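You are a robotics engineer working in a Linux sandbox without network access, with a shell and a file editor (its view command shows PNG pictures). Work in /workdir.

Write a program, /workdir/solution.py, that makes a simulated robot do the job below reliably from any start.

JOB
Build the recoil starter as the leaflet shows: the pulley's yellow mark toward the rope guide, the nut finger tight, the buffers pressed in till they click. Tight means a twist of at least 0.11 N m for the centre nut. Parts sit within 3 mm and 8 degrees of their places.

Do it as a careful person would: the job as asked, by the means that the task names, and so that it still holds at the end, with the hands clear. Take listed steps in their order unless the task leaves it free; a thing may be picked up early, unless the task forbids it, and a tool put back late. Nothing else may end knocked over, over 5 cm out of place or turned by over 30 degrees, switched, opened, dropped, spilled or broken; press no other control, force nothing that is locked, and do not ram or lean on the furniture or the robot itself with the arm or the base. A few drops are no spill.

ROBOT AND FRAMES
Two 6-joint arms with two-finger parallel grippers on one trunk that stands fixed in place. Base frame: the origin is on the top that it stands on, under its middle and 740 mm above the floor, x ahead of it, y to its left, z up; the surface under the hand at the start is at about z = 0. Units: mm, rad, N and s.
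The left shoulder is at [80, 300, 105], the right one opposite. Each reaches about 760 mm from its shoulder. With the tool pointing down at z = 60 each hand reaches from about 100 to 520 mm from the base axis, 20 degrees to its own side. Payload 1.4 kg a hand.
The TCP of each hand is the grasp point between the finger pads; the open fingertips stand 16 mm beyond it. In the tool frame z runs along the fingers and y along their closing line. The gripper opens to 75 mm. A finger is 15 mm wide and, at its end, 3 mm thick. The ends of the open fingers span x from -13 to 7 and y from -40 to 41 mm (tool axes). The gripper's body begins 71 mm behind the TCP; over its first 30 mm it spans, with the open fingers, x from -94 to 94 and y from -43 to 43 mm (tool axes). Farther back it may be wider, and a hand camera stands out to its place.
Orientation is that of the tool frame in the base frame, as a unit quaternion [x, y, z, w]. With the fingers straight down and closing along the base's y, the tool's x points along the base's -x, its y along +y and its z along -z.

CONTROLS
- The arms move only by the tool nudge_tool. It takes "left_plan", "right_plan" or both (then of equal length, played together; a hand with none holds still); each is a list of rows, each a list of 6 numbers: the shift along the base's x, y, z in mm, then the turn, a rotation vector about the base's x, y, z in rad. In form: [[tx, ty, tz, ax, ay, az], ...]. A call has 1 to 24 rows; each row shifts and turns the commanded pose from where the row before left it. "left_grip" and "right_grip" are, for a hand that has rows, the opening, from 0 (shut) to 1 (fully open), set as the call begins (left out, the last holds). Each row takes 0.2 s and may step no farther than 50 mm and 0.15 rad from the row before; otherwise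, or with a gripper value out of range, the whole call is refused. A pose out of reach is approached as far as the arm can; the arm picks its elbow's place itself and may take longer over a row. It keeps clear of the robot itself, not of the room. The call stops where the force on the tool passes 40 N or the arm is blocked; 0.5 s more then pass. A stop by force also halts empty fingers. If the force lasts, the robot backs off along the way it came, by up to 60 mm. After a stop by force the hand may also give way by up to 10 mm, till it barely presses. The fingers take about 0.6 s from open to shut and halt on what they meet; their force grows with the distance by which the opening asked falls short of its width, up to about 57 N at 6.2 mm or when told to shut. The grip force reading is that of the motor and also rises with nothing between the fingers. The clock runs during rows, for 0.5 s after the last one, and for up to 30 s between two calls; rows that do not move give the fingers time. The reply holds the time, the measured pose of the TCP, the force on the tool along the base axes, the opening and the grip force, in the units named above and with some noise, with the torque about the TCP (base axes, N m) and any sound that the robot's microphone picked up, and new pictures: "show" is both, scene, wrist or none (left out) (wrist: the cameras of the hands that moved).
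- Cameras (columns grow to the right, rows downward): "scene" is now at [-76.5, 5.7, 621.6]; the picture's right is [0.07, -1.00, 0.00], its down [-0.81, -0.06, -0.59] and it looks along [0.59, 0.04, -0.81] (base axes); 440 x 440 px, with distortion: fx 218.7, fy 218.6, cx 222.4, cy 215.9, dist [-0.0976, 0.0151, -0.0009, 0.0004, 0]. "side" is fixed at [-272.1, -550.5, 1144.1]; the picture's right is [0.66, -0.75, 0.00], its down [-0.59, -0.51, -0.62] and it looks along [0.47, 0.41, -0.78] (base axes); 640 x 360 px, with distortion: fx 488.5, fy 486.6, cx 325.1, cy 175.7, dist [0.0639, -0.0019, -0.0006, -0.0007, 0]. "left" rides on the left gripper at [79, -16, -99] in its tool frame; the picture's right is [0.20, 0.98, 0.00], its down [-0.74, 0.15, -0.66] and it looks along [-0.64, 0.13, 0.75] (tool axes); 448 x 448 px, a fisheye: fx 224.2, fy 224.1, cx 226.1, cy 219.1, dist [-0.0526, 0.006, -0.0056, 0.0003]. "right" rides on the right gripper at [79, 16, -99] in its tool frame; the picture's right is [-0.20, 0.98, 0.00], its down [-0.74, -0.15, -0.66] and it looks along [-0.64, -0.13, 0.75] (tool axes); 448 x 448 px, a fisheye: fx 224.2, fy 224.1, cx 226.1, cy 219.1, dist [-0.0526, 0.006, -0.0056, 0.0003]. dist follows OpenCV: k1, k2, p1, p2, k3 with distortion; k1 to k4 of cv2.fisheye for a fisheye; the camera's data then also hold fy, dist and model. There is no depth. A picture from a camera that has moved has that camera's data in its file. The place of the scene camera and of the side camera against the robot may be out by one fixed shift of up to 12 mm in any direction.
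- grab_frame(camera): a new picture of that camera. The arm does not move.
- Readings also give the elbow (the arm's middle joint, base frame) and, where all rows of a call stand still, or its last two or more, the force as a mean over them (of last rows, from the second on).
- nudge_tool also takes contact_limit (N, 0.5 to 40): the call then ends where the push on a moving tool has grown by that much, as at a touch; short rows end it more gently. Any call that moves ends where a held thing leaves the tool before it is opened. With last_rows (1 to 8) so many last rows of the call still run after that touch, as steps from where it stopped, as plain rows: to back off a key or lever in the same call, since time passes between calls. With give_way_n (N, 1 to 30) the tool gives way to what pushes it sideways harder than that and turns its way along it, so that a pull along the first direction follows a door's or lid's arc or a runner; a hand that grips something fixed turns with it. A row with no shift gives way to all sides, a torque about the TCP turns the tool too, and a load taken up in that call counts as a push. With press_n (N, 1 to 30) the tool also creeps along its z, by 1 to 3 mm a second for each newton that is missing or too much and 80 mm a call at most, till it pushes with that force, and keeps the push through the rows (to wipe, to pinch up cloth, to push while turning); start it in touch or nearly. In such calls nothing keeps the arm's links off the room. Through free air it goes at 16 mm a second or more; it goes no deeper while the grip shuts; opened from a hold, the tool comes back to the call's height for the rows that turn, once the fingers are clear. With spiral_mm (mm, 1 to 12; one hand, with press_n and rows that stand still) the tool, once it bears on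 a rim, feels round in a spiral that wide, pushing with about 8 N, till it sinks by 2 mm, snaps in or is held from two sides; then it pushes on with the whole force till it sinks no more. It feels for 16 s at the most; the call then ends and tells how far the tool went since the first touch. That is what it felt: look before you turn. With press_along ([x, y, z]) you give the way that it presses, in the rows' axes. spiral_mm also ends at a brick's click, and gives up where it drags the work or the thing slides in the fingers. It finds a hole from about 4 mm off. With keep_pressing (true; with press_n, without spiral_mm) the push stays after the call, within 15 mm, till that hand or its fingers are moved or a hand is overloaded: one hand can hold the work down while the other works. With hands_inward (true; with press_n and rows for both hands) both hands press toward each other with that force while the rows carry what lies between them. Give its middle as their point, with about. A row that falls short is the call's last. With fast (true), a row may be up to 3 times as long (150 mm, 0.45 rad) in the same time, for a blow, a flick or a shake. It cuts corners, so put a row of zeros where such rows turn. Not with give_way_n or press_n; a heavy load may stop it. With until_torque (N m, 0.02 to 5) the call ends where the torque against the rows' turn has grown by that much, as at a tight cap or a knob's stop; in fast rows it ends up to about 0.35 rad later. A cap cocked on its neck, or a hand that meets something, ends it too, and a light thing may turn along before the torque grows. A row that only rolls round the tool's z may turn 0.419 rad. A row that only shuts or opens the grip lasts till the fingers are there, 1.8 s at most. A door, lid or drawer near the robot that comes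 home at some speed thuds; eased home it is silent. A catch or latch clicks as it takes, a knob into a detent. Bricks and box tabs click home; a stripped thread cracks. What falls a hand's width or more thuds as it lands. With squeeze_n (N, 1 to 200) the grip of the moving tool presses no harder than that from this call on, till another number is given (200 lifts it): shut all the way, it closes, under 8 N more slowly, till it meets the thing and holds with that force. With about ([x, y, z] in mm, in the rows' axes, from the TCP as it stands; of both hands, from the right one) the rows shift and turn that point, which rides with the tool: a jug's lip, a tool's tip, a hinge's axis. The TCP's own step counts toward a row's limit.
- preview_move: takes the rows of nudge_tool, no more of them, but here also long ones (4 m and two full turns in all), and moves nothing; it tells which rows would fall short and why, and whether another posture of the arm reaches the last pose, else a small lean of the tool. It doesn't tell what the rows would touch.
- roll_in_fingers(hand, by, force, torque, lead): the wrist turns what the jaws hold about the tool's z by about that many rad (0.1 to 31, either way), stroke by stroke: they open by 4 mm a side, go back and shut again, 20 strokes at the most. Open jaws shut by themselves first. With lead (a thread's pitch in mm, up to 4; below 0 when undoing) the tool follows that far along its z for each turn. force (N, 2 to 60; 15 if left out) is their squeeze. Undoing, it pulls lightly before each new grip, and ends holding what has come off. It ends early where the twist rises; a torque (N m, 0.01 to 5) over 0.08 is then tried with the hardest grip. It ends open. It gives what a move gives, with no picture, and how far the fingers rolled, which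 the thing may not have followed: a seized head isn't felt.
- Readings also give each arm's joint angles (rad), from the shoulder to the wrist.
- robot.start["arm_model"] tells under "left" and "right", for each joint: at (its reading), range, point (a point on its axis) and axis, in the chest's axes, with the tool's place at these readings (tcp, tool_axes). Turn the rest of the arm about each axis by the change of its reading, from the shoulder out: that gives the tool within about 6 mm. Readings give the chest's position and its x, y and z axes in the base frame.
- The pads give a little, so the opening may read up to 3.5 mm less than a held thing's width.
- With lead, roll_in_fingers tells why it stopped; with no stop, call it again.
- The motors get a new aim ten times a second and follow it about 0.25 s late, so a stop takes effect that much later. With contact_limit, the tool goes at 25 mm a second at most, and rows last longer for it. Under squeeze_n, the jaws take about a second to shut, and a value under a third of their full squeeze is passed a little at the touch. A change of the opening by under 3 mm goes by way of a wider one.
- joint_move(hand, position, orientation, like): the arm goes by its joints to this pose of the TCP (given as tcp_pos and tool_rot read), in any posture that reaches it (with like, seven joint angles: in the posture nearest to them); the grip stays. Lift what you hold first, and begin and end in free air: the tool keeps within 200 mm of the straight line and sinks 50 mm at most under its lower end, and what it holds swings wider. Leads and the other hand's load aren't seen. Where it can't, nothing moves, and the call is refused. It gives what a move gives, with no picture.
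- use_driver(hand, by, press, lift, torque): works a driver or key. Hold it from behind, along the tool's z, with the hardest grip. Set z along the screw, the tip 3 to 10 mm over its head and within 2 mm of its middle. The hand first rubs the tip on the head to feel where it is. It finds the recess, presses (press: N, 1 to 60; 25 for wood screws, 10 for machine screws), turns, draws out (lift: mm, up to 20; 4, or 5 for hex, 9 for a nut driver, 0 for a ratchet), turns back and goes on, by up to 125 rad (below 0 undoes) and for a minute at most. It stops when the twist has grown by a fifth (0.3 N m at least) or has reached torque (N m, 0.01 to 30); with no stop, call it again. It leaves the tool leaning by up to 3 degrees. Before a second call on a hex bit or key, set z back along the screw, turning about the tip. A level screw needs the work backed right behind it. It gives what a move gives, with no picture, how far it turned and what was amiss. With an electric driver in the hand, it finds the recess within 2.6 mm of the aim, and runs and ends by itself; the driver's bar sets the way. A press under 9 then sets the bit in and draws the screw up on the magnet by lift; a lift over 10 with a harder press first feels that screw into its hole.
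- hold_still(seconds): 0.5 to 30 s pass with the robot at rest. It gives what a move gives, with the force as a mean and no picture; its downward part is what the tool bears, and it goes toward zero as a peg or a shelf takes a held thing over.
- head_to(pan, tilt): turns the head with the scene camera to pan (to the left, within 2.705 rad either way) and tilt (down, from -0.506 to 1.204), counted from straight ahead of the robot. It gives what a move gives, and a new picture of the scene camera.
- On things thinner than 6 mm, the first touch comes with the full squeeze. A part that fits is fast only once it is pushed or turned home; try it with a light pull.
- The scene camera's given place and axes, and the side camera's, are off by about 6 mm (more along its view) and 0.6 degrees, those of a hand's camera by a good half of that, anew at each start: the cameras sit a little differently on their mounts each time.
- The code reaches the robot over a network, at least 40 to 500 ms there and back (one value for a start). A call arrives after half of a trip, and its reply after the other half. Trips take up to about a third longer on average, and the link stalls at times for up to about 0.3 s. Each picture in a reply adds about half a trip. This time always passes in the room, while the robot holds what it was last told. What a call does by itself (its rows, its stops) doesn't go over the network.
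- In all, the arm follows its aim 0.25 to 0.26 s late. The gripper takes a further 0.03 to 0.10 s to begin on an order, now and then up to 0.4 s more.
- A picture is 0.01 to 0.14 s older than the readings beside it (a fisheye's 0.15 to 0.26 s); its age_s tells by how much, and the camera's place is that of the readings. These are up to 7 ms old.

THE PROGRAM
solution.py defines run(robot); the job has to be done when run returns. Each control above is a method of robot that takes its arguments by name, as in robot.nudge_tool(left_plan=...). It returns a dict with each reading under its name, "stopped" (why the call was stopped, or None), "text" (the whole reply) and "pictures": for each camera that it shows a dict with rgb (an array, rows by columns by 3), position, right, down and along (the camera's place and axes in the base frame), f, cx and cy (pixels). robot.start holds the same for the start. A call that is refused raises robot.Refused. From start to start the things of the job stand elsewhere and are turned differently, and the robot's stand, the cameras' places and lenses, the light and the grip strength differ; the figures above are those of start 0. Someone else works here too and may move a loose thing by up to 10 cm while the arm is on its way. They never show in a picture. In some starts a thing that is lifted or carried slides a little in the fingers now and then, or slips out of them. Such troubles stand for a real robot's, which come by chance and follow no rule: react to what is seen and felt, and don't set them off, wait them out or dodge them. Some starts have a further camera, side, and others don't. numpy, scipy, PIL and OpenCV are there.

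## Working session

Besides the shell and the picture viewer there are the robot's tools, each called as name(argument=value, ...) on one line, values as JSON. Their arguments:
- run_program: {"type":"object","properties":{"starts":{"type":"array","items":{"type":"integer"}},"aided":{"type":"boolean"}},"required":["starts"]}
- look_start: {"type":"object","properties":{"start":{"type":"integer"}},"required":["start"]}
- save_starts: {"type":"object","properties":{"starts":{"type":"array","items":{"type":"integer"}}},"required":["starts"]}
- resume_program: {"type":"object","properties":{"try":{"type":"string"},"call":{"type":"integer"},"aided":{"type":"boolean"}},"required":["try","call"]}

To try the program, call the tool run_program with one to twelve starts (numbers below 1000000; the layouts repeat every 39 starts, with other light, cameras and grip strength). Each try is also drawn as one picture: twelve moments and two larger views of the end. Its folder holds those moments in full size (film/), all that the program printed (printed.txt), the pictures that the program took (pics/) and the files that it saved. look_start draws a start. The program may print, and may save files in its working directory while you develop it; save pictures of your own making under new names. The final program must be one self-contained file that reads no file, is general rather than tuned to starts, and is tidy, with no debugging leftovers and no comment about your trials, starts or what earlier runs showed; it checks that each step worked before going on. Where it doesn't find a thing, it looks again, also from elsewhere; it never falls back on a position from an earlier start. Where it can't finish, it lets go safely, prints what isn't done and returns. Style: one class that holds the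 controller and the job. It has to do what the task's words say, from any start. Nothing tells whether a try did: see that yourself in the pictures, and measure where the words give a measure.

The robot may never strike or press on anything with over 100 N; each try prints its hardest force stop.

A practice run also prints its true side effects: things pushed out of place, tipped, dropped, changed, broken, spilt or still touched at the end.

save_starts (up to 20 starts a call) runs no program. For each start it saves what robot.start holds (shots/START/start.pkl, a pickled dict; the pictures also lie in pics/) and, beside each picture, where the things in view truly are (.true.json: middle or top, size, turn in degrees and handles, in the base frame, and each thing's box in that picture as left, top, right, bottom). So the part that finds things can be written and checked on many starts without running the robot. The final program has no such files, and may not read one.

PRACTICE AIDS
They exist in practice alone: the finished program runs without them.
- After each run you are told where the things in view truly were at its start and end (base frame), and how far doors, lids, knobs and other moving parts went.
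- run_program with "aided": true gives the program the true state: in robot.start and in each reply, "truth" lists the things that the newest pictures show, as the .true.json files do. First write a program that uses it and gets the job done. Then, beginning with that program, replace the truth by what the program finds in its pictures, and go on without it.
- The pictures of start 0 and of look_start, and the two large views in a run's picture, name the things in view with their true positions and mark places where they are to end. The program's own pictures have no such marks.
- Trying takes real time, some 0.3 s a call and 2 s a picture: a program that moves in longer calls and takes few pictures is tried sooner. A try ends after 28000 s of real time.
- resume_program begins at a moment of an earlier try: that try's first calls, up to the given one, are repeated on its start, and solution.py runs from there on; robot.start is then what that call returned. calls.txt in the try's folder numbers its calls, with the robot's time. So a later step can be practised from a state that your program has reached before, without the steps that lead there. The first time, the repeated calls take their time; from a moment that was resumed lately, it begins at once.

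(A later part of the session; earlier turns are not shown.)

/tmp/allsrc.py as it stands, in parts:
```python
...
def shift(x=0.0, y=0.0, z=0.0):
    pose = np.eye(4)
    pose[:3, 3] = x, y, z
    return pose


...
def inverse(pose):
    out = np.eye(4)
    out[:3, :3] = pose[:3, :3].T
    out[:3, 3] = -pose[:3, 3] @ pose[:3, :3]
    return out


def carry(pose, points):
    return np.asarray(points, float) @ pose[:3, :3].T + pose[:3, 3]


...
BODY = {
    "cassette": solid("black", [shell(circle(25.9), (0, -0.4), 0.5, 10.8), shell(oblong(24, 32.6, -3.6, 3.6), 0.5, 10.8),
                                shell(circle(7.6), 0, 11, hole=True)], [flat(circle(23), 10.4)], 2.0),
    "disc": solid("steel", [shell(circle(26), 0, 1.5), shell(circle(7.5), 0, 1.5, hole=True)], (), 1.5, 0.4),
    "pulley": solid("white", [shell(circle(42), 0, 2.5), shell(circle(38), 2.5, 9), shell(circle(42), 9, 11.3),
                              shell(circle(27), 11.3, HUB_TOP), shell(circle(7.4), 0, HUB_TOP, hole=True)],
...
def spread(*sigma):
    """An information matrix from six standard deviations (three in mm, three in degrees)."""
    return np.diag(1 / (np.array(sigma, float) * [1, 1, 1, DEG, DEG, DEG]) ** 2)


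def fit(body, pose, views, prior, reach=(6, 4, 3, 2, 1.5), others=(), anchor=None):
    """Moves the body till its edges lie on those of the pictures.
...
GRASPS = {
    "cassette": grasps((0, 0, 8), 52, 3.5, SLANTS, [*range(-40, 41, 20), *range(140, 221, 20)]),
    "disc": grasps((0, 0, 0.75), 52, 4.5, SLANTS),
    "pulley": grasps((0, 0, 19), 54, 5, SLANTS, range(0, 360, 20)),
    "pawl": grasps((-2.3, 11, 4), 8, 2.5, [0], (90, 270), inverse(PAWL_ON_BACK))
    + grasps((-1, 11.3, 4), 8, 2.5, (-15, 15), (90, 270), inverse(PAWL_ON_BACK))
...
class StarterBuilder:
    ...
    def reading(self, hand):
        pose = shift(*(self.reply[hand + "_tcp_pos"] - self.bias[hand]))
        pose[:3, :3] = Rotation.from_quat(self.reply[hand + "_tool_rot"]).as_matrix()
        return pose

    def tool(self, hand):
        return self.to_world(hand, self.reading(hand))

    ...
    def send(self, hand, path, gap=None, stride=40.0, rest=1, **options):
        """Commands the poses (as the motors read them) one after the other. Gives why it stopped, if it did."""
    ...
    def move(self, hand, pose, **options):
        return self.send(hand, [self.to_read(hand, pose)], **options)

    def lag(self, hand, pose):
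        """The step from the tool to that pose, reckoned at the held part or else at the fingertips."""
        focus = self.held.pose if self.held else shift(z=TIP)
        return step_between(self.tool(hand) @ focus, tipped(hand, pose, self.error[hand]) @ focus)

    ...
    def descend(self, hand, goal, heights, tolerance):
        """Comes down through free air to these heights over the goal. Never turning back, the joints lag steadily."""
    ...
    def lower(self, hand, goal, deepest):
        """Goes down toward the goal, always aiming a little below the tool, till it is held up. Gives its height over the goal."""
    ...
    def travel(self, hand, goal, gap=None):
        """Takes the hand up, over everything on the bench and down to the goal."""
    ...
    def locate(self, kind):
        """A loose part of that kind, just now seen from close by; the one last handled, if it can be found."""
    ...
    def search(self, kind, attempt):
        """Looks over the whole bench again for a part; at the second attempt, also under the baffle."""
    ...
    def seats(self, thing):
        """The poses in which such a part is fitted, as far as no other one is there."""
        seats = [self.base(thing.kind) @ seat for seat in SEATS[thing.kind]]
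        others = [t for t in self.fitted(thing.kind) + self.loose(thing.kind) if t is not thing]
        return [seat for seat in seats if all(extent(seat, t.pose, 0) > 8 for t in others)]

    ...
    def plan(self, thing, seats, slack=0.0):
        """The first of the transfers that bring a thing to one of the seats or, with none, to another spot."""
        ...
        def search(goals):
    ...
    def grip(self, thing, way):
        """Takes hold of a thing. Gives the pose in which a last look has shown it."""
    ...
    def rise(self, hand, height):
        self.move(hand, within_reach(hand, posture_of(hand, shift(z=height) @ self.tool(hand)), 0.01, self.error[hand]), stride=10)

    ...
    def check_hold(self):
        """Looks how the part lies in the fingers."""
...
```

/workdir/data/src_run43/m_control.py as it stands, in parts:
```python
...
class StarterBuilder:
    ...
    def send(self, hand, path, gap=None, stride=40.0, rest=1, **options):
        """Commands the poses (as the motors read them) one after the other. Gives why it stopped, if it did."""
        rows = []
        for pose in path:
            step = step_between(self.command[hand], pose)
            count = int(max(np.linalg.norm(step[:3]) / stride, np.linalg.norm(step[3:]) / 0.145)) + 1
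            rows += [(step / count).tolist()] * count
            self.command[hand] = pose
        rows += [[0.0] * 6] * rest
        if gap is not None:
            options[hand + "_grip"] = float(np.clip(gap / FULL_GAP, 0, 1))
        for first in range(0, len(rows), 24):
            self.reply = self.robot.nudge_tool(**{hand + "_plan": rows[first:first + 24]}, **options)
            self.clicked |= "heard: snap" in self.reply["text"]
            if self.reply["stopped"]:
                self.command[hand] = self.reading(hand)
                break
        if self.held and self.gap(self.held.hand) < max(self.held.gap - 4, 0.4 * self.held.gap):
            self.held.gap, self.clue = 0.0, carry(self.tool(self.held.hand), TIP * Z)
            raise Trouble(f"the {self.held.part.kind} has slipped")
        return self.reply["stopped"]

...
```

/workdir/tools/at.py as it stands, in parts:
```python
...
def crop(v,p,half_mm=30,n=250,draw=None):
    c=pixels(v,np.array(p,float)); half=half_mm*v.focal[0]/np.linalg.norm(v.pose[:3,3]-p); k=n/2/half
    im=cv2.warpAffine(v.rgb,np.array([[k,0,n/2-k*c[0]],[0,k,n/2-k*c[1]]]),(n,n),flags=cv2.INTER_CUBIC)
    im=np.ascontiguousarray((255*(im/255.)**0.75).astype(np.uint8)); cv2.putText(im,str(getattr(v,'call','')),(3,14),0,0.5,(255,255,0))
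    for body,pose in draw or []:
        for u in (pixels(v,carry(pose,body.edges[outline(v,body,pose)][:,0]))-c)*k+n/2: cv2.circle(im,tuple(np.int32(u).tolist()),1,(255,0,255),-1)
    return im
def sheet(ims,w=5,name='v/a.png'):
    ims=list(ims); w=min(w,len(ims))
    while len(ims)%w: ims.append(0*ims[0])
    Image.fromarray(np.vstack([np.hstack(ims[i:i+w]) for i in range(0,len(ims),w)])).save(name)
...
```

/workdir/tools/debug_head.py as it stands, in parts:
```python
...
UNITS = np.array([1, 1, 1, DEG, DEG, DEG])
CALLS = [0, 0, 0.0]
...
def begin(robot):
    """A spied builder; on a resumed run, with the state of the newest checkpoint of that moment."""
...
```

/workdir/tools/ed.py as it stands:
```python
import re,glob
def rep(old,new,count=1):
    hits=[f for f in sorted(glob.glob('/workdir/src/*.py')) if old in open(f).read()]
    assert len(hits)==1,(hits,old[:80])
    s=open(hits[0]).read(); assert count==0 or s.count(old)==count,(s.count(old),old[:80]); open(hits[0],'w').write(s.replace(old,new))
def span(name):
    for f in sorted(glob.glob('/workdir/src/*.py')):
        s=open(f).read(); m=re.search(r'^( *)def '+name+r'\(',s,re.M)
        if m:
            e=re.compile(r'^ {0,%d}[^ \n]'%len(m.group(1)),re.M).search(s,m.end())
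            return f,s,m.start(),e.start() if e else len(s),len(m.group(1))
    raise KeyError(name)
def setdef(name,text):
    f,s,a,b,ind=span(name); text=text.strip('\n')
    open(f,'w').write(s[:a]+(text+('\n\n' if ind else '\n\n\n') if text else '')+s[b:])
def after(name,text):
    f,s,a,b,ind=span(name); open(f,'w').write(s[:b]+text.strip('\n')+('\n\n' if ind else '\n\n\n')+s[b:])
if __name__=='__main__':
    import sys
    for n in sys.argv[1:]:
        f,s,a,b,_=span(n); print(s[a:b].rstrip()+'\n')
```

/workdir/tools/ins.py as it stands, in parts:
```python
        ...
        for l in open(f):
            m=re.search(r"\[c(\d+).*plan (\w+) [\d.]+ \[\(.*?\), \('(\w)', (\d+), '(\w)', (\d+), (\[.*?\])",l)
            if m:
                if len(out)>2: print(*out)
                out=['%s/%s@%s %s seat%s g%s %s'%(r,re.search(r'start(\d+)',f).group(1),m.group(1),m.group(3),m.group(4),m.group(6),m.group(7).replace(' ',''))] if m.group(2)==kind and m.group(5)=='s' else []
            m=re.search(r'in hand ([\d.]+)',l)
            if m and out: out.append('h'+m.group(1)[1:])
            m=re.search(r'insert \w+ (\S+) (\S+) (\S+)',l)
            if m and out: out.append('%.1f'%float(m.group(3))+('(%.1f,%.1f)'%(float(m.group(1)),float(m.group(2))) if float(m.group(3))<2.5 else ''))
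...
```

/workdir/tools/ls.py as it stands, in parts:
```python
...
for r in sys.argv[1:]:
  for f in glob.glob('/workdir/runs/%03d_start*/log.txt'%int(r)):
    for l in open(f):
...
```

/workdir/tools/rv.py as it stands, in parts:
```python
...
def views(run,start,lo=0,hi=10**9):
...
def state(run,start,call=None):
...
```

```bash
cd /workdir && cat > /tmp/a.py <<'E'
from at import *
V={v.call:v for v in views(43,94,1085,1230)}
def full(v): 
    im=cv2.resize(v.rgb,(300,300),interpolation=cv2.INTER_AREA); cv2.putText(im,str(v.call),(3,14),0,0.5,(255,255,0)); return im
ims=[full(V[c]) for c in (1106,1144,1181,1190,1199)]
V={v.call:v for v in views(43,109,470,760)}
ims+=[crop(V[c],carry(V[c].tool,[0,0,16]),38,300) for c in (480,490,507,544,575,632,648,664,695,715)]
sheet(ims)
E
./py /tmp/a.py; grep '  pulley\|housing' runs/043_start109/log.txt | awk -F'[c ]' '$2>=478 && $2<=730' | sed 's/ p[0-9]* t[0-9]*//; s/  */ /g' | cut -c1-120 | head -16;  W=150 ./lg 43 109 480 | grep 'lower' | head -12; W=150 ./lg 43 109 700 | grep 'lower' | head -14
```

```text
[c480] housing left 0.59 319 [ 0.23 -0.32 0.4 0.01 0.24 0.01]
[c480] pulley 0.41 [-0.11 0.68 35. 0. 0. -5.7 ] sd 5.57 [([290.0, 40.0, 48.0], -97.0, 0)]
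[c490] housing left 0.61 274 [0.91 0.31 0.37 0.14 0.18 0.14]
[c490] pulley 0.31 [-0.37 0.9 35. 0. 0. -6.1 ] sd 13.87 [([290.0, 40.0, 48.0], -86.0, 0)]
[c507] housing left 0.58 285 [ 0.32 -0.56 0.26 -0.12 0. 0.06]
[c507] pulley 0.34 [-0.31 1.06 35. 0. 0. -6.29] sd 11.18 [([290.0, 40.0, 48.0], -87.0, 0)]
[c525] housing left 0.59 282 [-0.21 -0.81 0.36 -0.04 0.06 -0.06]
[c525] pulley 0.37 [-0.31 1.16 35. 0. 0. -6.39] sd 12.47 [([290.0, 40.0, 48.0], -87.0, 0)]
[c544] housing left 0.60 279 [ 0.23 -0.2 0.14 -0.04 -0.03 0.01]
[c544] pulley 0.29 [-0.39 1.28 35. 0. 0. -6.33] sd 15.41 [([290.0, 40.0, 48.0], -88.0, 0)]
[c560] housing left 0.61 276 [ 0.36 0.02 0.7 -0.07 0.07 0.05]
[c560] pulley 0.28 [-0.33 1.52 35. 0. 0. -6.8 ] sd 13.36 [([290.0, 40.0, 48.0], -89.0, 0)]
[c575] housing left 0.61 278 [-0.24 -0.8 0.39 -0.06 -0.02 -0.05]
[c575] pulley 0.24 [-0.53 1.69 35. 0. 0. -6.85] sd 14.28 [([290.0, 40.0, 48.0], -89.0, 0)]
[c607] housing right 0.42 346 [-0.53 0.25 0.29 0.29 -0.06 0.08]
[c607] pulley 0.66 [-0.59 0.56 35. 0. 0. 3.4 ] sd 0.73 [([290.0, 40.0, 48.0], -88.0, 0)]
[c483] lower 5.50 [ 2.06 -1.15 7.85 -0.54 -0.68 -0.03] [0.4,-0.3,1.3] None
[c484] lower 1.85 [ 1.78 -2.3 7.04 -0.91 -1.07 -0.29] [-0.3,-0.5,1.9] None
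[c485] lower -1.96 [ 1.92 -2.34 3.31 -1.1 -1.13 -0.35] [-0.6,-0.7,2] None
[c486] lower -2.00 [ 1.41 -2.02 3.44 -1.22 -1.11 -0.46] [0.3,0.3,2] None
[c487] lower -5.56 [ 1.76 -2.57 3.41 -1.41 -1.61 -0.46] [-0.8,-0.1,2.7] None
[c497] lower 1.52 [ 2.56 -2.47 7.65 -1.32 -1.65 -0.47] [-0.3,0.7,3.1] None
[c498] lower -1.35 [ 2.8 -3.38 7.35 -1.63 -2.13 -0.59] [-0.5,1.5,3.1] None
[c503] lower 1.89 [ 3.47 -2.59 7.7 -0.68 -0.45 -0.48] [-0.4,0.3,3.1] None
[c504] lower -1.30 [ 4.75 -4.29 7.74 -1.28 -1.03 -0.55] [-0.2,0.3,4.1] None
[c512] lower 4.20 [ 1.34 -1.09 7.9 -0.54 -0.79 0.02] [0.3,-0.2,0.6] None
[c513] lower 1.90 [ 2.27 -1.32 8.12 -0.91 -1.22 -0.01] [0.6,-0.1,2.6] None
[c514] lower -0.88 [ 3.09 -2.04 7.75 -1.18 -1.73 -0.2 ] [-0.5,0.1,2.2] None
[c700] lower 2.27 [ 2.26 -1.5 8.17 -1.04 -1.22 -0.13] [0.6,0.4,1.2] None
[c701] lower -0.83 [ 4.53 -2.3 7.69 -1.6 -1.94 -0.23] [0.5,-0.1,2.6] None
[c706] lower 2.10 [ 2.29 -1.23 3.06 -0.59 -0.56 0.05] [0.1,-0.5,0.5] None
[c707] lower -2.00 [ 3.33 -2.01 2.72 -1.04 -1.13 -0.12] [0.1,0.4,2] None
[c708] lower -6.28 [ 3.18 -2.89 0.03 -1.45 -1.54 -0.19] [0.3,0.8,2.5] None
[c709] lower -2.00 [ 3.37 -1.78 2.03 -1.24 -1.68 -0.18] [1.3,-2,-1.2] None
[c710] lower -6.97 [ 3.35 -1.69 0.19 -1.44 -1.86 -0.08] [0.4,-0.3,0.5] None
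[c711] lower -2.00 [ 2.56 -1.27 3.67 -1.48 -2.02 -0.19] [-0.2,-2.3,-1.1] None
[c712] lower -5.33 [ 2.4 -1.4 3.4 -1.57 -2.15 -0.21] [0.3,-0.1,2.7] None
[c722] lower 1.88 [ 1.85 -1.99 7.48 -0.89 -1.21 -0.13] [-1.2,1.6,2.2] None
[c723] lower -1.52 [ 3.43 -3.94 7.6 -1.23 -1.62 -0.37] [-1.7,1.5,4.2] None
[c731] lower -1.90 [ 6.09 4.29 0.38 0.73 -0.44 1.43] [-6.2,15.6,7.8] None
[c732] lower -2.00 [ 5.99 4.11 0.44 0.74 -0.61 1.81] [-6.4,17.6,7.9] None
[c733] lower -8.56 [ 6.09 3.58 0.44 0.13 -1.11 1.97] [-8.8,21.1,12.4] None
```

View /workdir/v/a.png

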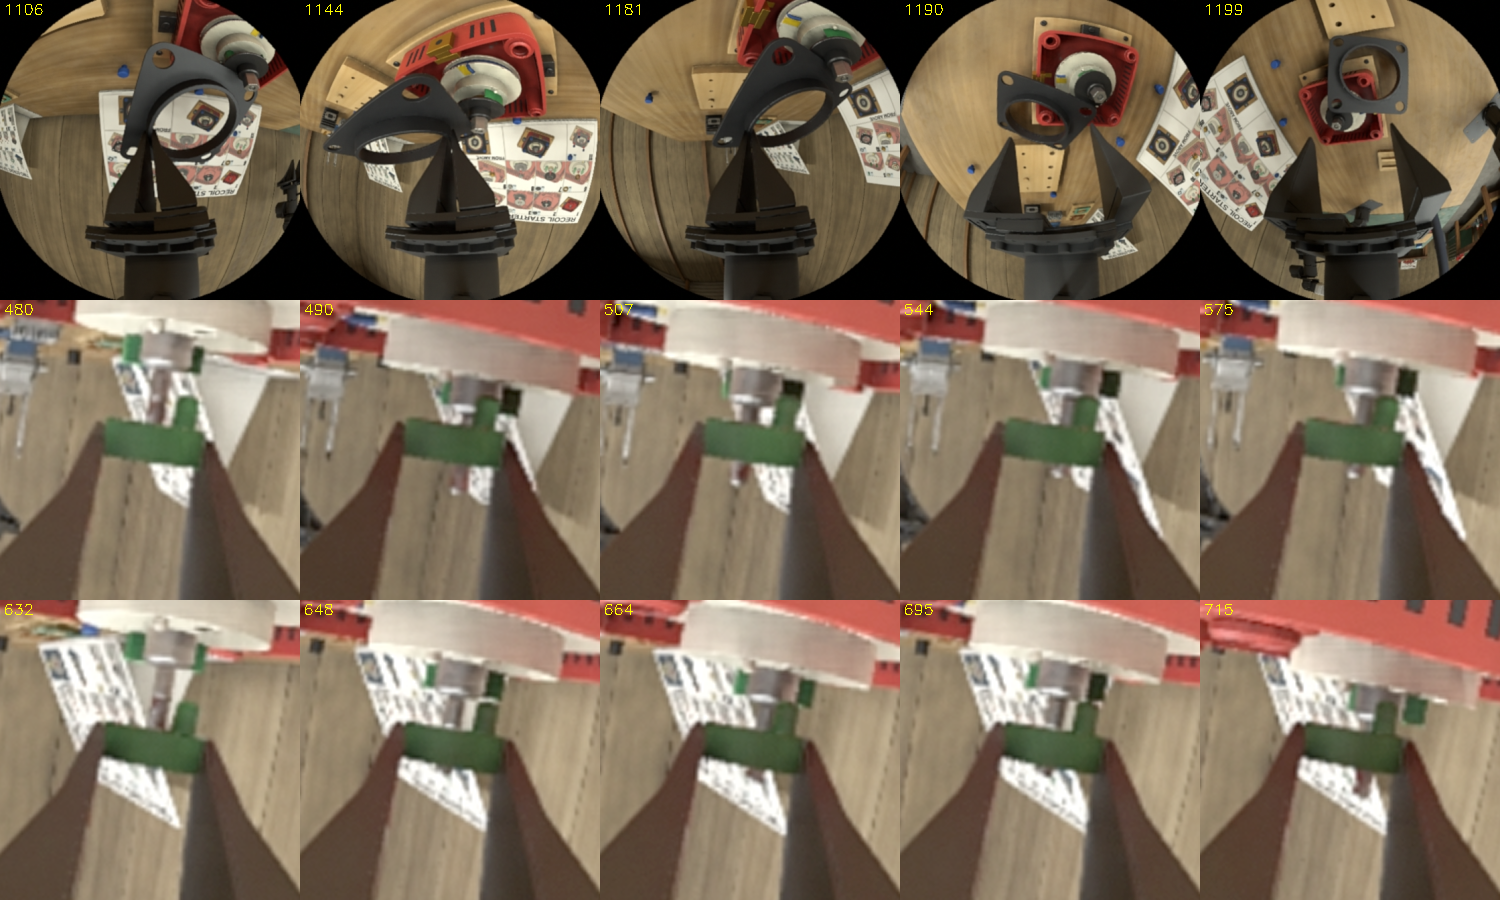

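```bash
cd /workdir && cat > tools/off.py <<'E'
"""final offsets of insertions (world xy = feeler + lag): ./py tools/off.py kind RUN..."""
import sys,glob,re,numpy as np
kind=sys.argv[1]
for r in sys.argv[2:]:
    for f in sorted(glob.glob('/workdir/runs/%03d_start*/log.txt'%int(r))):
        for l in open(f):
            m=re.search(r"\[c(\d+).*plan (\w+) [\d.]+ \[\(.*?\), \('(\w)', (\d+), '(\w)', (\d+), (\[.*?\])",l)
            if m: head='%s/%s@%s %s g%s %s'%(r,re.search(r'start(\d+)',f).group(1),m.group(1),m.group(3),m.group(6),m.group(7).replace(' ','')); H=np.zeros(6); n=0; sc=[]
            m=re.search(r'gripped \S+ \S+ \[(.*?)\]',l)
            if m: G=np.array(m[1].split(),float)
            m=re.search(r'in hand (\S+) \S+ \[(.*?)\]',l)
            if m: H=H+np.array(m[2].split(),float); sc.append(m[1])
            m=re.search(r'lower \S+ \[(.*?)\]',l)
            if m: L=np.array(m[1].split(),float)
            m=re.search(r'insert '+kind+r' (\S+) (\S+) (\S+)',l)
            if m:
                n+=1
                if float(m[3])<2.5 or n==13: print(head,'n',n,'xy',(L[:2]+np.array([m[1],m[2]],float)).round(1) if n<13 else '--','rot',L[3:].round(1),'inhand',sc[0],H.round(1))
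E
./py tools/off.py guide 41 42 43 | sed 's/  */ /g'
```

```text
41/11@887 l g2 [0,0,-45] n 1 xy [ 0.5 -0.5] rot [-0.3 -0.6 0.4] inhand 0.46 [ 0.1 0. 0.2 -0.4 -0.3 0.7]
41/12@1182 l g2 [0,0,-29] n 1 xy [ 0.5 -0.6] rot [-0.8 -0.6 0.2] inhand 0.37 [ 0.2 0. 0.2 -0.2 -0.3 0.2]
41/14@907 l g4 [20,-13,-31] n 13 xy -- rot [ 1.3 -0. 0.5] inhand 0.47 [-1.3 0.4 -1.8 -0.8 4.6 0.7]
41/15@864 l g2 [0,0,-45] n 1 xy [ 0.3 -0.2] rot [-0. -0.6 0.4] inhand 0.38 [-1. -0.1 -0.4 -0.5 0.8 -0.4]
41/17@790 l g2 [0,0,-24] n 1 xy [-0.2 -0.5] rot [-1.5 -0.4 -0.5] inhand 0.47 [-0.5 0. -0.1 -0.1 0. 0.6]
41/26@927 l g3 [10,-6,-32] n 1 xy [ 0.9 -0.6] rot [-0.1 -0.3 -0.2] inhand 0.42 [-0.6 0.2 -0.2 -0.2 0.4 0.2]
41/3@931 l g2 [0,0,70] n 3 xy [0.4 1.2] rot [-0.3 -0.5 -0. ] inhand 0.36 [-0.5 0.3 -0.2 0. 0.2 0.2]
41/5@964 l g3 [11,-6,-28] n 5 xy [0.3 0.5] rot [-0.6 -0.3 -0.3] inhand 0.32 [ 0.3 0.1 0.5 -0.8 -0.2 1.5]
41/8@910 l g2 [0,0,-34] n 4 xy [-0.7 -1.5] rot [-0.7 -0.5 0. ] inhand 0.47 [-0.5 -0. 0.1 -0.7 0.1 0.4]
41/9@741 r g2 [0,0,48] n 1 xy [0.6 1.1] rot [ 0.6 -0.4 0.4] inhand 0.43 [-1.3 -0.2 -0.5 -0.5 0.8 -0.6]
42/10@882 l g3 [9,-8,-43] n 13 xy -- rot [-0.2 -0.4 0.3] inhand 0.44 [-1.8 0.3 -0.6 -1. 0.2 0.9]
42/10@1016 l g2 [0,0,-37] n 1 xy [ 0.1 -0.5] rot [-0. -0.2 0.4] inhand 0.47 [-0.5 0.1 -0.2 -0.6 0.5 0.5]
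42/156@847 l g2 [0,0,-37] n 1 xy [ 0.8 -1.1] rot [-0.8 -1. 0.3] inhand 0.48 [-0.9 0.1 -0.4 -0.2 1. -0.1]
42/46@818 r g2 [0,0,49] n 1 xy [ 0.4 -0.1] rot [ 0.2 -0.2 0.8] inhand 0.38 [-0.4 -0.4 -0.2 -0.3 0.2 -1.1]
42/52@827 l g2 [0,0,-27] n 10 xy [-0.6 -3.1] rot [-0.3 -0.4 0.5] inhand 0.49 [-1.1 0.1 -0.6 0.2 -0.7 0.1]
42/60@851 r g2 [0,0,34] n 5 xy [1. 1.4] rot [ 0.4 -0.3 -0. ] inhand 0.42 [-1.6 -0.1 1.2 0.3 -4.4 -1.6]
42/63@902 r g2 [0,0,38] n 3 xy [-0.4 1.4] rot [0. 0.1 0.6] inhand 0.40 [-1.7 -0.2 0.2 -0.1 -2.1 -2.1]
42/66@1238 l g2 [0,0,-42] n 1 xy [-0.1 -0.9] rot [ 0.2 -0.2 0.3] inhand 0.44 [-1.1 0.1 -0.4 -0. 0.7 -0.8]
42/73@861 r g2 [0,0,32] n 1 xy [0.7 0.4] rot [ 0.3 -0.6 0.8] inhand 0.43 [-1.8 -0.2 -0.8 -0.5 1.2 -0.8]
43/18@729 l g2 [0,0,-27] n 1 xy [-0.2 -0.3] rot [-0.3 -0.3 0. ] inhand 0.50 [-1.2 -0.2 -0.4 0.1 0.8 -0.6]
43/19@993 l g2 [0,0,-35] n 13 xy -- rot [-0.2 -0.8 -0. ] inhand 0.45 [-0.7 0.2 0.1 -1.9 -0.1 -0.3]
43/19@1137 l g4 [18,-16,-41] n 4 xy [-0.4 -1.5] rot [-0.2 -0. 0. ] inhand 0.41 [ 0.1 0.3 -0. 0.2 0.3 0.2]
43/2@700 l g0 [-21,11,-27] n 1 xy [1.2 0.9] rot [ 0.1 -0.5 0.3] inhand 0.35 [-0.7 0.1 -0.3 0.1 0.9 -0.1]
43/20@766 l g2 [0,0,-33] n 1 xy [ 0.3 -0.8] rot [-0.2 -0.3 0.5] inhand 0.45 [-1.4 0.1 -0.6 -0.2 1.2 0.4]
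43/22@813 l g3 [7,-10,-52] n 13 xy -- rot [-0.2 -0.7 0.6] inhand 0.38 [ 0.5 0.2 0.7 -1.3 -0.2 0.3]
43/22@946 l g3 [7,-10,-52] n 3 xy [0.1 0.7] rot [ 0.2 -0.6 0.5] inhand 0.42 [-0.5 -0. -0.1 -0.5 -0.2 0.2]
43/23@794 r g2 [0,0,36] n 3 xy [-0.5 1.5] rot [ 0.2 -0.4 0.5] inhand 0.37 [-1.8 -0.2 -0.7 -0.4 0.6 -0.9]
43/35@750 l g0 [5,-24,102] n 3 xy [-0.3 0.2] rot [-1.4 -0.3 0.1] inhand 0.41 [-1.2 -0.1 -0.2 0.4 0.1 -0.5]
43/37@826 l g2 [0,0,-32] n 13 xy -- rot [-0.4 -0.3 0.3] inhand 0.50 [-0.9 0.4 -0.8 0.2 0.1 0.7]
43/37@967 l g4 [18,-16,-39] n 1 xy [ 1.2 -1.6] rot [-1. -0.4 0.2] inhand 0.50 [-1.5 0.2 -1.9 0.8 3.1 -0.3]
43/4@796 l g3 [10,-6,-29] n 1 xy [ 0.3 -0.1] rot [-0.1 -0.3 -0.4] inhand 0.32 [-0.4 0.1 -0.1 -0.6 0. 1.2]
43/94@1025 r g2 [0,0,95] n 3 xy [-0.1 1.7] rot [ 0.1 -0.1 0.1] inhand 0.50 [-1.9 -0.2 0.5 -0.5 -3.3 -1.8]
```

```bash
cd /workdir && ls runs/043_start22 | grep ck_ | sort -t_ -k2 -n | tr '\n' ' '; cat > mains/spiral.py <<'E'

def run(robot):
    R, b, resumed = begin(robot)
    try:
        thing = b.locate("guide"); way = b.plan(thing, b.seats(thing)); b.grip(thing, way); hand = way.hand; b.rise(hand, 25)
        height = 18
        b.travel(hand, shift(z=height + 16) @ way.target @ inverse(b.held.pose))
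        for off, press, width in [((1.8, 0), 4, 4), ((0, 2.2), 4, 4), ((-1.5, -1.5), 4, 7), ((1.5, 1.5), 8, 5), ((0, -3), 4, 7), ((-2, 0), 4, 10)]:
            target = b.check_hold().drift @ way.target
            goal = shift(*off) @ target @ inverse(b.held.pose)
            b.descend(hand, goal, (height + 7, height + 2.5), 0.6)
            reached = b.lower(hand, goal, -3)
            if reached > 10:
                b.move(hand, shift(z=reached) @ goal)
                t = CALLS[2]
                b.send(hand, [], rest=3, press_n=press, spiral_mm=width, press_along=[0, 0, -1])
                print(off, press, width, 'reached %.1f' % reached, 'after', -b.lag(hand, target @ inverse(b.held.pose)) / UNITS, '%.0fs' % (CALLS[2] - t), b.reply['stopped'],
                      [l for l in b.reply['text'].split('\n') if ':' not in l[:24] and 'joints allow' not in l])
                b.command[hand] = b.reading(hand)
            else:
                print(off, 'direct', reached)
            for _ in range(2):
                b.move(hand, shift(z=height + 12 + b.lag(hand, goal)[2]) @ b.tool(hand), stride=6)
                print('   up', -b.lag(hand, goal) / UNITS); b.command[hand] = b.reading(hand)
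        b.check_hold()
    except Exception: print(traceback.format_exc()[-700:])
E
```

```text
ck_135_189.1.pkl ck_180_276.5.pkl ck_188_284.8.pkl ck_230_337.9.pkl ck_238_346.5.pkl ck_282_406.2.pkl ck_290_414.5.pkl ck_330_477.6.pkl ck_370_531.0.pkl ck_378_541.2.pkl ck_418_627.3.pkl ck_528_766.0.pkl ck_555_805.4.pkl ck_564_816.5.pkl ck_572_826.7.pkl ck_581_840.9.pkl ck_621_894.7.pkl ck_630_905.4.pkl ck_669_963.7.pkl ck_677_972.1.pkl ck_717_1038.1.pkl ck_802_1267.7.pkl ck_935_1415.2.pkl ck_986_1475.3.pkl ck_996_1488.5.pkl ck_1036_1553.3.pkl ck_1047_1571.2.pkl ck_1095_1645.5.pkl ck_1107_1669.1.pkl ck_1150_1748.4.pkl ck_1159_1760.5.pkl ck_1195_1832.5.pkl ck_1204_1843.7.pkl ck_1249_1924.5.pkl 
```

```bash
cd /workdir && CK="43:22:802" ./build mains/spiral.py; cat > /tmp/a.py <<'E'
from at import *
ims=[]
for r,s,c in [(43,23,794),(43,94,1025),(42,63,902),(43,22,813),(43,37,826)]:
    b=state(r,s,c); V=views(r,s,c+5,c+22); v=V[0]
    g=GRASPS['guide'][2+(s==22)].pose
    ims.append((crop(v,carry(v.tool,[0,0,16]),19,300),crop(v,carry(v.tool,[0,0,16]),19,300,[(BODY['guide'],fit(BODY['guide'],v.tool@inverse(g),[v],spread(1.5,1.5,.5,1,1,1.5)).pose)])))
sheet([i[0] for i in ims]+[i[1] for i in ims])
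E
./py /tmp/a.py
```

```text
2358 solution.py
```

resume_program(try="043_start22", call=802, aided=true)

```text
start 22: the program ran to its end; ended at 1466 s after 97 calls; force stops 0; side effects: recoil guide is still touched; picture: runs/044_start22/film.png
truly, at the start (base frame, mm): spring cassette middle [215.0, 476.0, 6.0], turned -64.0 degrees; spring cover disc middle [247.0, 339.0, 19.0], turned -69.0 degrees; rope pulley middle [376.0, 409.0, 13.0], turned 136.0 degrees; pawl middle [152.0, -181.0, 4.0], turned -55.0 degrees; pawl middle [475.0, 248.0, 4.0], turned -131.0 degrees; friction bush middle [238.0, 156.0, 5.0], turned -175.0 degrees; pawl retainer middle [177.0, 170.0, 6.0], turned 59.0 degrees; rope guide middle [446.0, 22.0, 9.0], turned -52.0 degrees; air baffle middle [486.0, -94.0, 8.0], turned -68.0 degrees; centre nut middle [487.0, -86.0, 6.0], turned -19.0 degrees; corner buffer middle [192.0, -70.0, 11.0], turned 171.0 degrees; corner buffer middle [113.0, 34.0, 11.0], turned -149.0 degrees; corner buffer middle [347.0, -219.0, 11.0], turned 42.0 degrees; corner buffer middle [341.0, -101.0, 11.0], turned 44.0 degrees; base gasket middle [450.0, -360.0, 19.0], turned -90.0 degrees; gasket board middle [450.0, -405.0, 9.0], turned -90.0 degrees
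truly, at the end (base frame, mm): spring cover disc middle [340.0, 140.0, 34.0], turned -22.0 degrees; rope pulley middle [340.0, 140.0, 48.0], turned -90.0 degrees; pawl middle [345.0, 123.0, 58.0], turned -89.0 degrees; pawl middle [334.0, 156.0, 58.0], turned 91.0 degrees; friction bush middle [340.0, 140.0, 62.0], turned -105.0 degrees; pawl retainer middle [340.0, 140.0, 73.0], turned -129.0 degrees; rope guide middle [276.0, 140.0, 72.0], turned -90.0 degrees; air baffle middle [486.0, -94.0, 8.0], turned -68.0 degrees; centre nut middle [340.0, 140.0, 85.0], turned 1.0 degrees; corner buffer middle [192.0, -70.0, 11.0], turned 171.0 degrees; corner buffer middle [113.0, 34.0, 11.0], turned -149.0 degrees; corner buffer middle [347.0, -219.0, 11.0], turned 42.0 degrees; corner buffer middle [341.0, -101.0, 11.0], turned 44.0 degrees; new piston middle [250.0, -420.0, 18.0], turned -90.0 degrees; piston pin middle [245.0, -492.0, 16.0], turned -90.0 degrees; cylinder barrel middle [255.0, -328.0, 30.0], turned -90.0 degrees
(1.8, 0) 4 4 reached 17.2 after [ 0.49  1.09 -0.33  1.32  1.27  0.1 ] 18s None ['the left tool went since the first touch: [0.3, -0.2, 0.2]']
   up [ 3.06 -2.63 21.9   0.99  0.84  0.48]
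   up [ 5.54 -4.77 30.49  0.43  0.26  0.29]
(0, 2.2) 4 4 reached 17.6 after [ 0.01  0.45  0.07  0.97 -2.22  0.4 ] 14s stopped in row 3 (left hand): it sank and bears again, or is held from two sides; the commanded pose is now the measured one ['the left tool went since the first touch: [0.1, -2.1, -17.7]', 'stopped in row 3 (left hand): it sank and bears again, or is held from two sides; the commanded pose is now the measured one']
   up [-1.41 -1.41 27.65  1.13 -1.73  0.43]
   up [-1.43 -1.62 30.05  1.14 -1.74  0.35]
(-1.5, -1.5) 4 7 reached 17.5 after [ 0.93 -2.61 17.53  0.12 -1.16  0.22] 17s None ['the left tool went since the first touch: [3.2, -0.4, 0.1]']
   up [-0.86 -3.45 21.96 -0.05 -0.52  0.07]
   up [-0.89 -3.54 29.42  0.04 -0.29  0.04]
(1.5, 1.5) 8 5 reached 17.5 after [ 2.41 -2.85 17.59 -0.39 -4.03  0.32] 17s None ['the left tool went since the first touch: [-0.9, -2.8, 0.2]']
   up [-13.29  -3.17  17.8   -0.44  -0.76  -0.05]
   up [-14.18  -2.99  28.73  -0.12  -0.44  -0.01]
(0, -3) 4 7 reached 17.4 after [  0.96 -10.17  17.74  -0.99  -2.     0.06] 17s None ['the left tool went since the first touch: [0.4, -6.2, 0.0]']
   up [-9.24 -1.88 20.99  0.15  0.24  0.05]
   up [-9.13 -2.29 29.56  0.22  0.33  0.12]
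(-2, 0) 4 10 reached 17.5 after [ 1.39  0.43  0.23 -2.77 -0.33 -0.55] 10s stopped in row 3 (left hand): it sank and bears again, or is held from two sides; the commanded pose is now the measured one ['the left tool went since the first touch: [3.1, 1.6, -18.0]', 'stopped in row 3 (left hand): it sank and bears again, or is held from two sides; the commanded pose is now the measured one']
   up [ 2.34  0.98 27.11 -2.43  0.15 -0.52]
   up [ 2.63  1.18 29.41 -2.43  0.15 -0.52]
```

View /workdir/v/a.png

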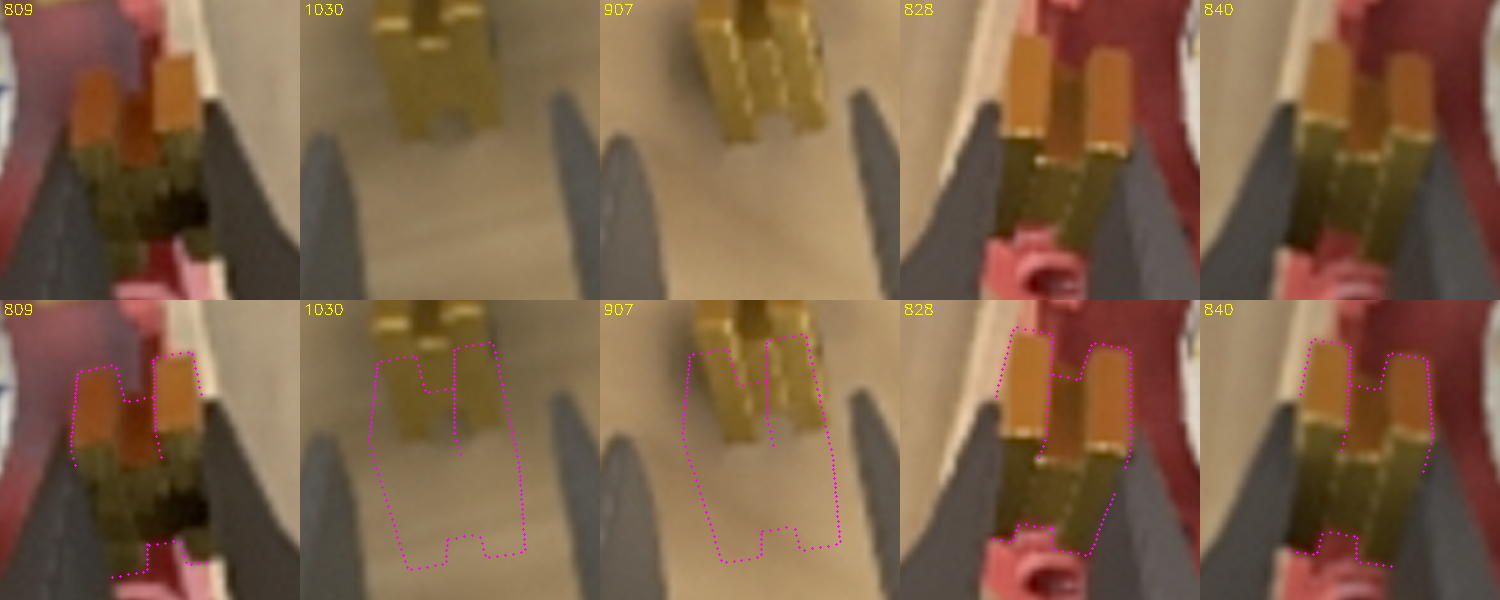

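```bash
cd /workdir && ./py tools/ed.py solid inside hidden turn stepped step_between carry
```

```text
def solid(colour, shells, paint=(), spacing=1.5, cell=0.5, shiny=False):
    """A body of shells: its edges (point, tangent, two face normals, the way out) and its voxels.

    paint holds closed outlines of marks on its faces, each with the normal of that face.
    """
    corners = np.vstack([s.rings.reshape(-1, 3) for s in shells if not s.hole])
    low = corners.min(0) - 1.5 * cell
    voxels = np.zeros(np.ceil((corners.max(0) - low) / cell + 3).astype(int)[::-1], np.uint8)
    edges = []
    for s in shells:
        rings, sign = s.rings, -1 if s.hole else 1
        for a, b in zip(rings, rings[1:]):
            for k, layer in enumerate(voxels):
                z = low[2] + k * cell
                if a[0, 2] <= z < b[0, 2]:
                    ring = a + (b - a) * (z - a[0, 2]) / (b[0, 2] - a[0, 2])
                    cv2.fillPoly(layer, [np.int32((ring - low)[:, :2] / cell * 16)], int(not s.hole), shift=4)
        ahead = np.roll(rings, -1, 1)
        cap = np.tile(Z, (1, rings.shape[1], 1))
        faces = np.vstack([-cap, sign * unit(np.cross((ahead - rings)[:-1], np.diff(rings, axis=0))), cap])
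        for k, ring in enumerate(rings):
            edges.append(sampled(ring, ahead[k], faces[k], faces[k + 1], spacing))
            if k and ring[0, 2] - rings[k - 1, 0, 2] > 0.6 * spacing and not (shiny and s.hole):
                edges += [sampled(rings[k - 1, [j]], ring[[j]], faces[k, [j - 1]], faces[k, [j]], spacing)
                          for j in range(len(ring))]
    body = SimpleNamespace(colour=colour, shiny=shiny, low=low, cell=cell, voxels=voxels > 0, corners=corners,
                           middle=(corners.min(0) + corners.max(0)) / 2)
    body.radius = np.linalg.norm(corners - body.middle, axis=1).max()
    edges = np.vstack(edges)
    if shiny:
        edges = np.vstack([edges, edges[:, [0, 1, 3, 2]]])
    point, first, second = edges[:, 0], edges[:, 2], edges[:, 3]
    out, across = unit(first + second), unit(first - second)
    convex = (inside(body, point - 1.6 * cell * out) & ~inside(body, point + cell * (2 * out + 4 * across))
              & ~inside(body, point + cell * (2 * out - 4 * across)))
    marks = []
    for ring, normal in paint:
        ahead = np.roll(ring, -1, 0)
        inward = unit(np.cross(normal, ahead - ring))
        inward *= np.sign(((ring.mean(0) - ring) * inward).sum())
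        marks.append(sampled(ring, ahead, np.tile(normal, (len(ring), 1)), inward, 1.5 * spacing))
    edges = np.vstack([edges[convex]] + marks)
    body.painted = np.arange(len(edges)) >= convex.sum()
    away = np.where(body.painted[:, None], edges[:, 3], edges[:, 2] + edges[:, 3] * (colour != "pale"))
    if shiny:
        away = np.cross(np.cross(edges[:, 2], edges[:, 3]), edges[:, 2])
    body.edges = np.hstack([edges, away[:, None]])
    return body

def inside(body, points):
    index = ((points - body.low) / body.cell + 0.5).astype(np.int32)
    nz, ny, nx = body.voxels.shape
    return body.voxels[index[..., 2].clip(0, nz - 1), index[..., 1].clip(0, ny - 1), index[..., 0].clip(0, nx - 1)]

def hidden(body, points, eye, skip):
    """Which of the points the body hides from the eye (all in the body's frame), with parts more than skip away."""
    ray = unit(eye - points)
    to_middle = body.middle - points
    nearest = (to_middle * ray).sum(1)
    half = np.sqrt(np.maximum(body.radius ** 2 - (to_middle ** 2).sum(1) + nearest ** 2, 0))
    near = np.maximum(nearest - half, skip)
    far = np.minimum(nearest + half, np.linalg.norm(eye - points, axis=1))
    test = far > near
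    if test.any():
        at = near[test, None] + (far - near)[test, None] * np.linspace(0, 1, 48) ** 1.3
        test[test] = inside(body, points[test, None] + ray[test, None] * at[..., None]).any(1)
    return test

def turn(rotvec):
    pose = np.eye(4)
    pose[:3, :3] = cv2.Rodrigues(np.asarray(rotvec, float))[0]
    return pose

def stepped(pose, step):
    """The pose shifted by step[:3] and turned about its own origin by step[3:]."""
    out = turn(step[3:]) @ pose
    out[:3, 3] = pose[:3, 3] + step[:3]
    return out

def step_between(a, b):
    m = b[:3, :3] @ a[:3, :3].T
    v = np.array([m[2, 1] - m[1, 2], m[0, 2] - m[2, 0], m[1, 0] - m[0, 1]]) / 2
    cosine = (np.trace(m) - 1) / 2
    if cosine < -0.9:
        v = Rotation.from_matrix(m).as_rotvec()
    else:
        v = unit(v) * np.arctan2(np.linalg.norm(v), cosine)
    return np.r_[b[:3, 3] - a[:3, 3], v]

def carry(pose, points):
    return np.asarray(points, float) @ pose[:3, :3].T + pose[:3, 3]
```

```bash
cd /workdir && grep -H 'TROUBLE.*slipped' runs/04[0-3]_*/log.txt | sed 's/runs.0//; s/_start/ /; s/.log.txt:.c/ /; s/ p[0-9].*the / /; s/ has slipped//' | tr '\n' ';'; echo; for k in cassette disc pulley pawl bush retainer nut guide baffle buffer; do echo -n "$k: "; cat runs/04[1-3]_*/log.txt | awk -v k=$k '/\] plan /{cur=$5} /in hand/{if(cur==k && f)print $6; f=0} /gripped/{f=1}' | sort -n | awk '{a[NR]=$1}END{print NR,a[1],a[2],a[3],a[4],a[5],a[6],"|",a[int(NR/4)],a[int(NR/2)]}'; done; for d in runs/04[0-2]_*; do echo -n "${d#runs/0}:$(ls $d/pics | wc -l) "; done
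```

```text
40 1 439 pawl;40 3 123 cassette;41 15 621 bush;41 17 1050 buffer;42 69 271 pulley;42 69 401 pawl;43 32 265 pulley;43 32 3202 baffle;43 94 155 cassette;43 94 434 pawl;43 94 1184 baffle;
cassette: 36 0.36 0.37 0.38 0.38 0.38 0.39 | 0.40 0.43
disc: 36 0.39 0.48 0.49 0.49 0.50 0.51 | 0.58 0.61
pulley: 36 0.45 0.46 0.46 0.50 0.50 0.50 | 0.52 0.56
pawl: 143 0.11 0.12 0.12 0.16 0.21 0.22 | 0.47 0.53
bush: 32 0.09 0.36 0.36 0.38 0.39 0.42 | 0.44 0.49
retainer: 30 0.44 0.47 0.49 0.49 0.50 0.50 | 0.50 0.56
nut: 29 0.00 0.00 0.00 0.00 0.00 0.00 | 0.00 0.00
guide: 32 0.32 0.32 0.35 0.36 0.37 0.37 | 0.38 0.43
baffle: 31 0.08 0.12 0.15 0.23 0.37 0.42 | 0.43 0.54
buffer: 113 0.15 0.16 0.17 0.19 0.19 0.20 | 0.37 0.49
40_start0:226 40_start1:370 40_start10:38 40_start12:392 40_start13:224 40_start16:156 40_start21:246 40_start24:158 40_start27:304 40_start3:212 40_start31:348 40_start7:180 41_start11:320 41_start12:290 41_start14:326 41_start15:314 41_start17:284 41_start26:290 41_start3:310 41_start34:128 41_start5:320 41_start6:156 41_start8:288 41_start9:268 42_start10:394 42_start156:306 42_start40:540 42_start46:288 42_start52:320 42_start55:214 42_start60:308 42_start63:302 42_start66:422 42_start69:248 42_start70:234 42_start73:324 
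```

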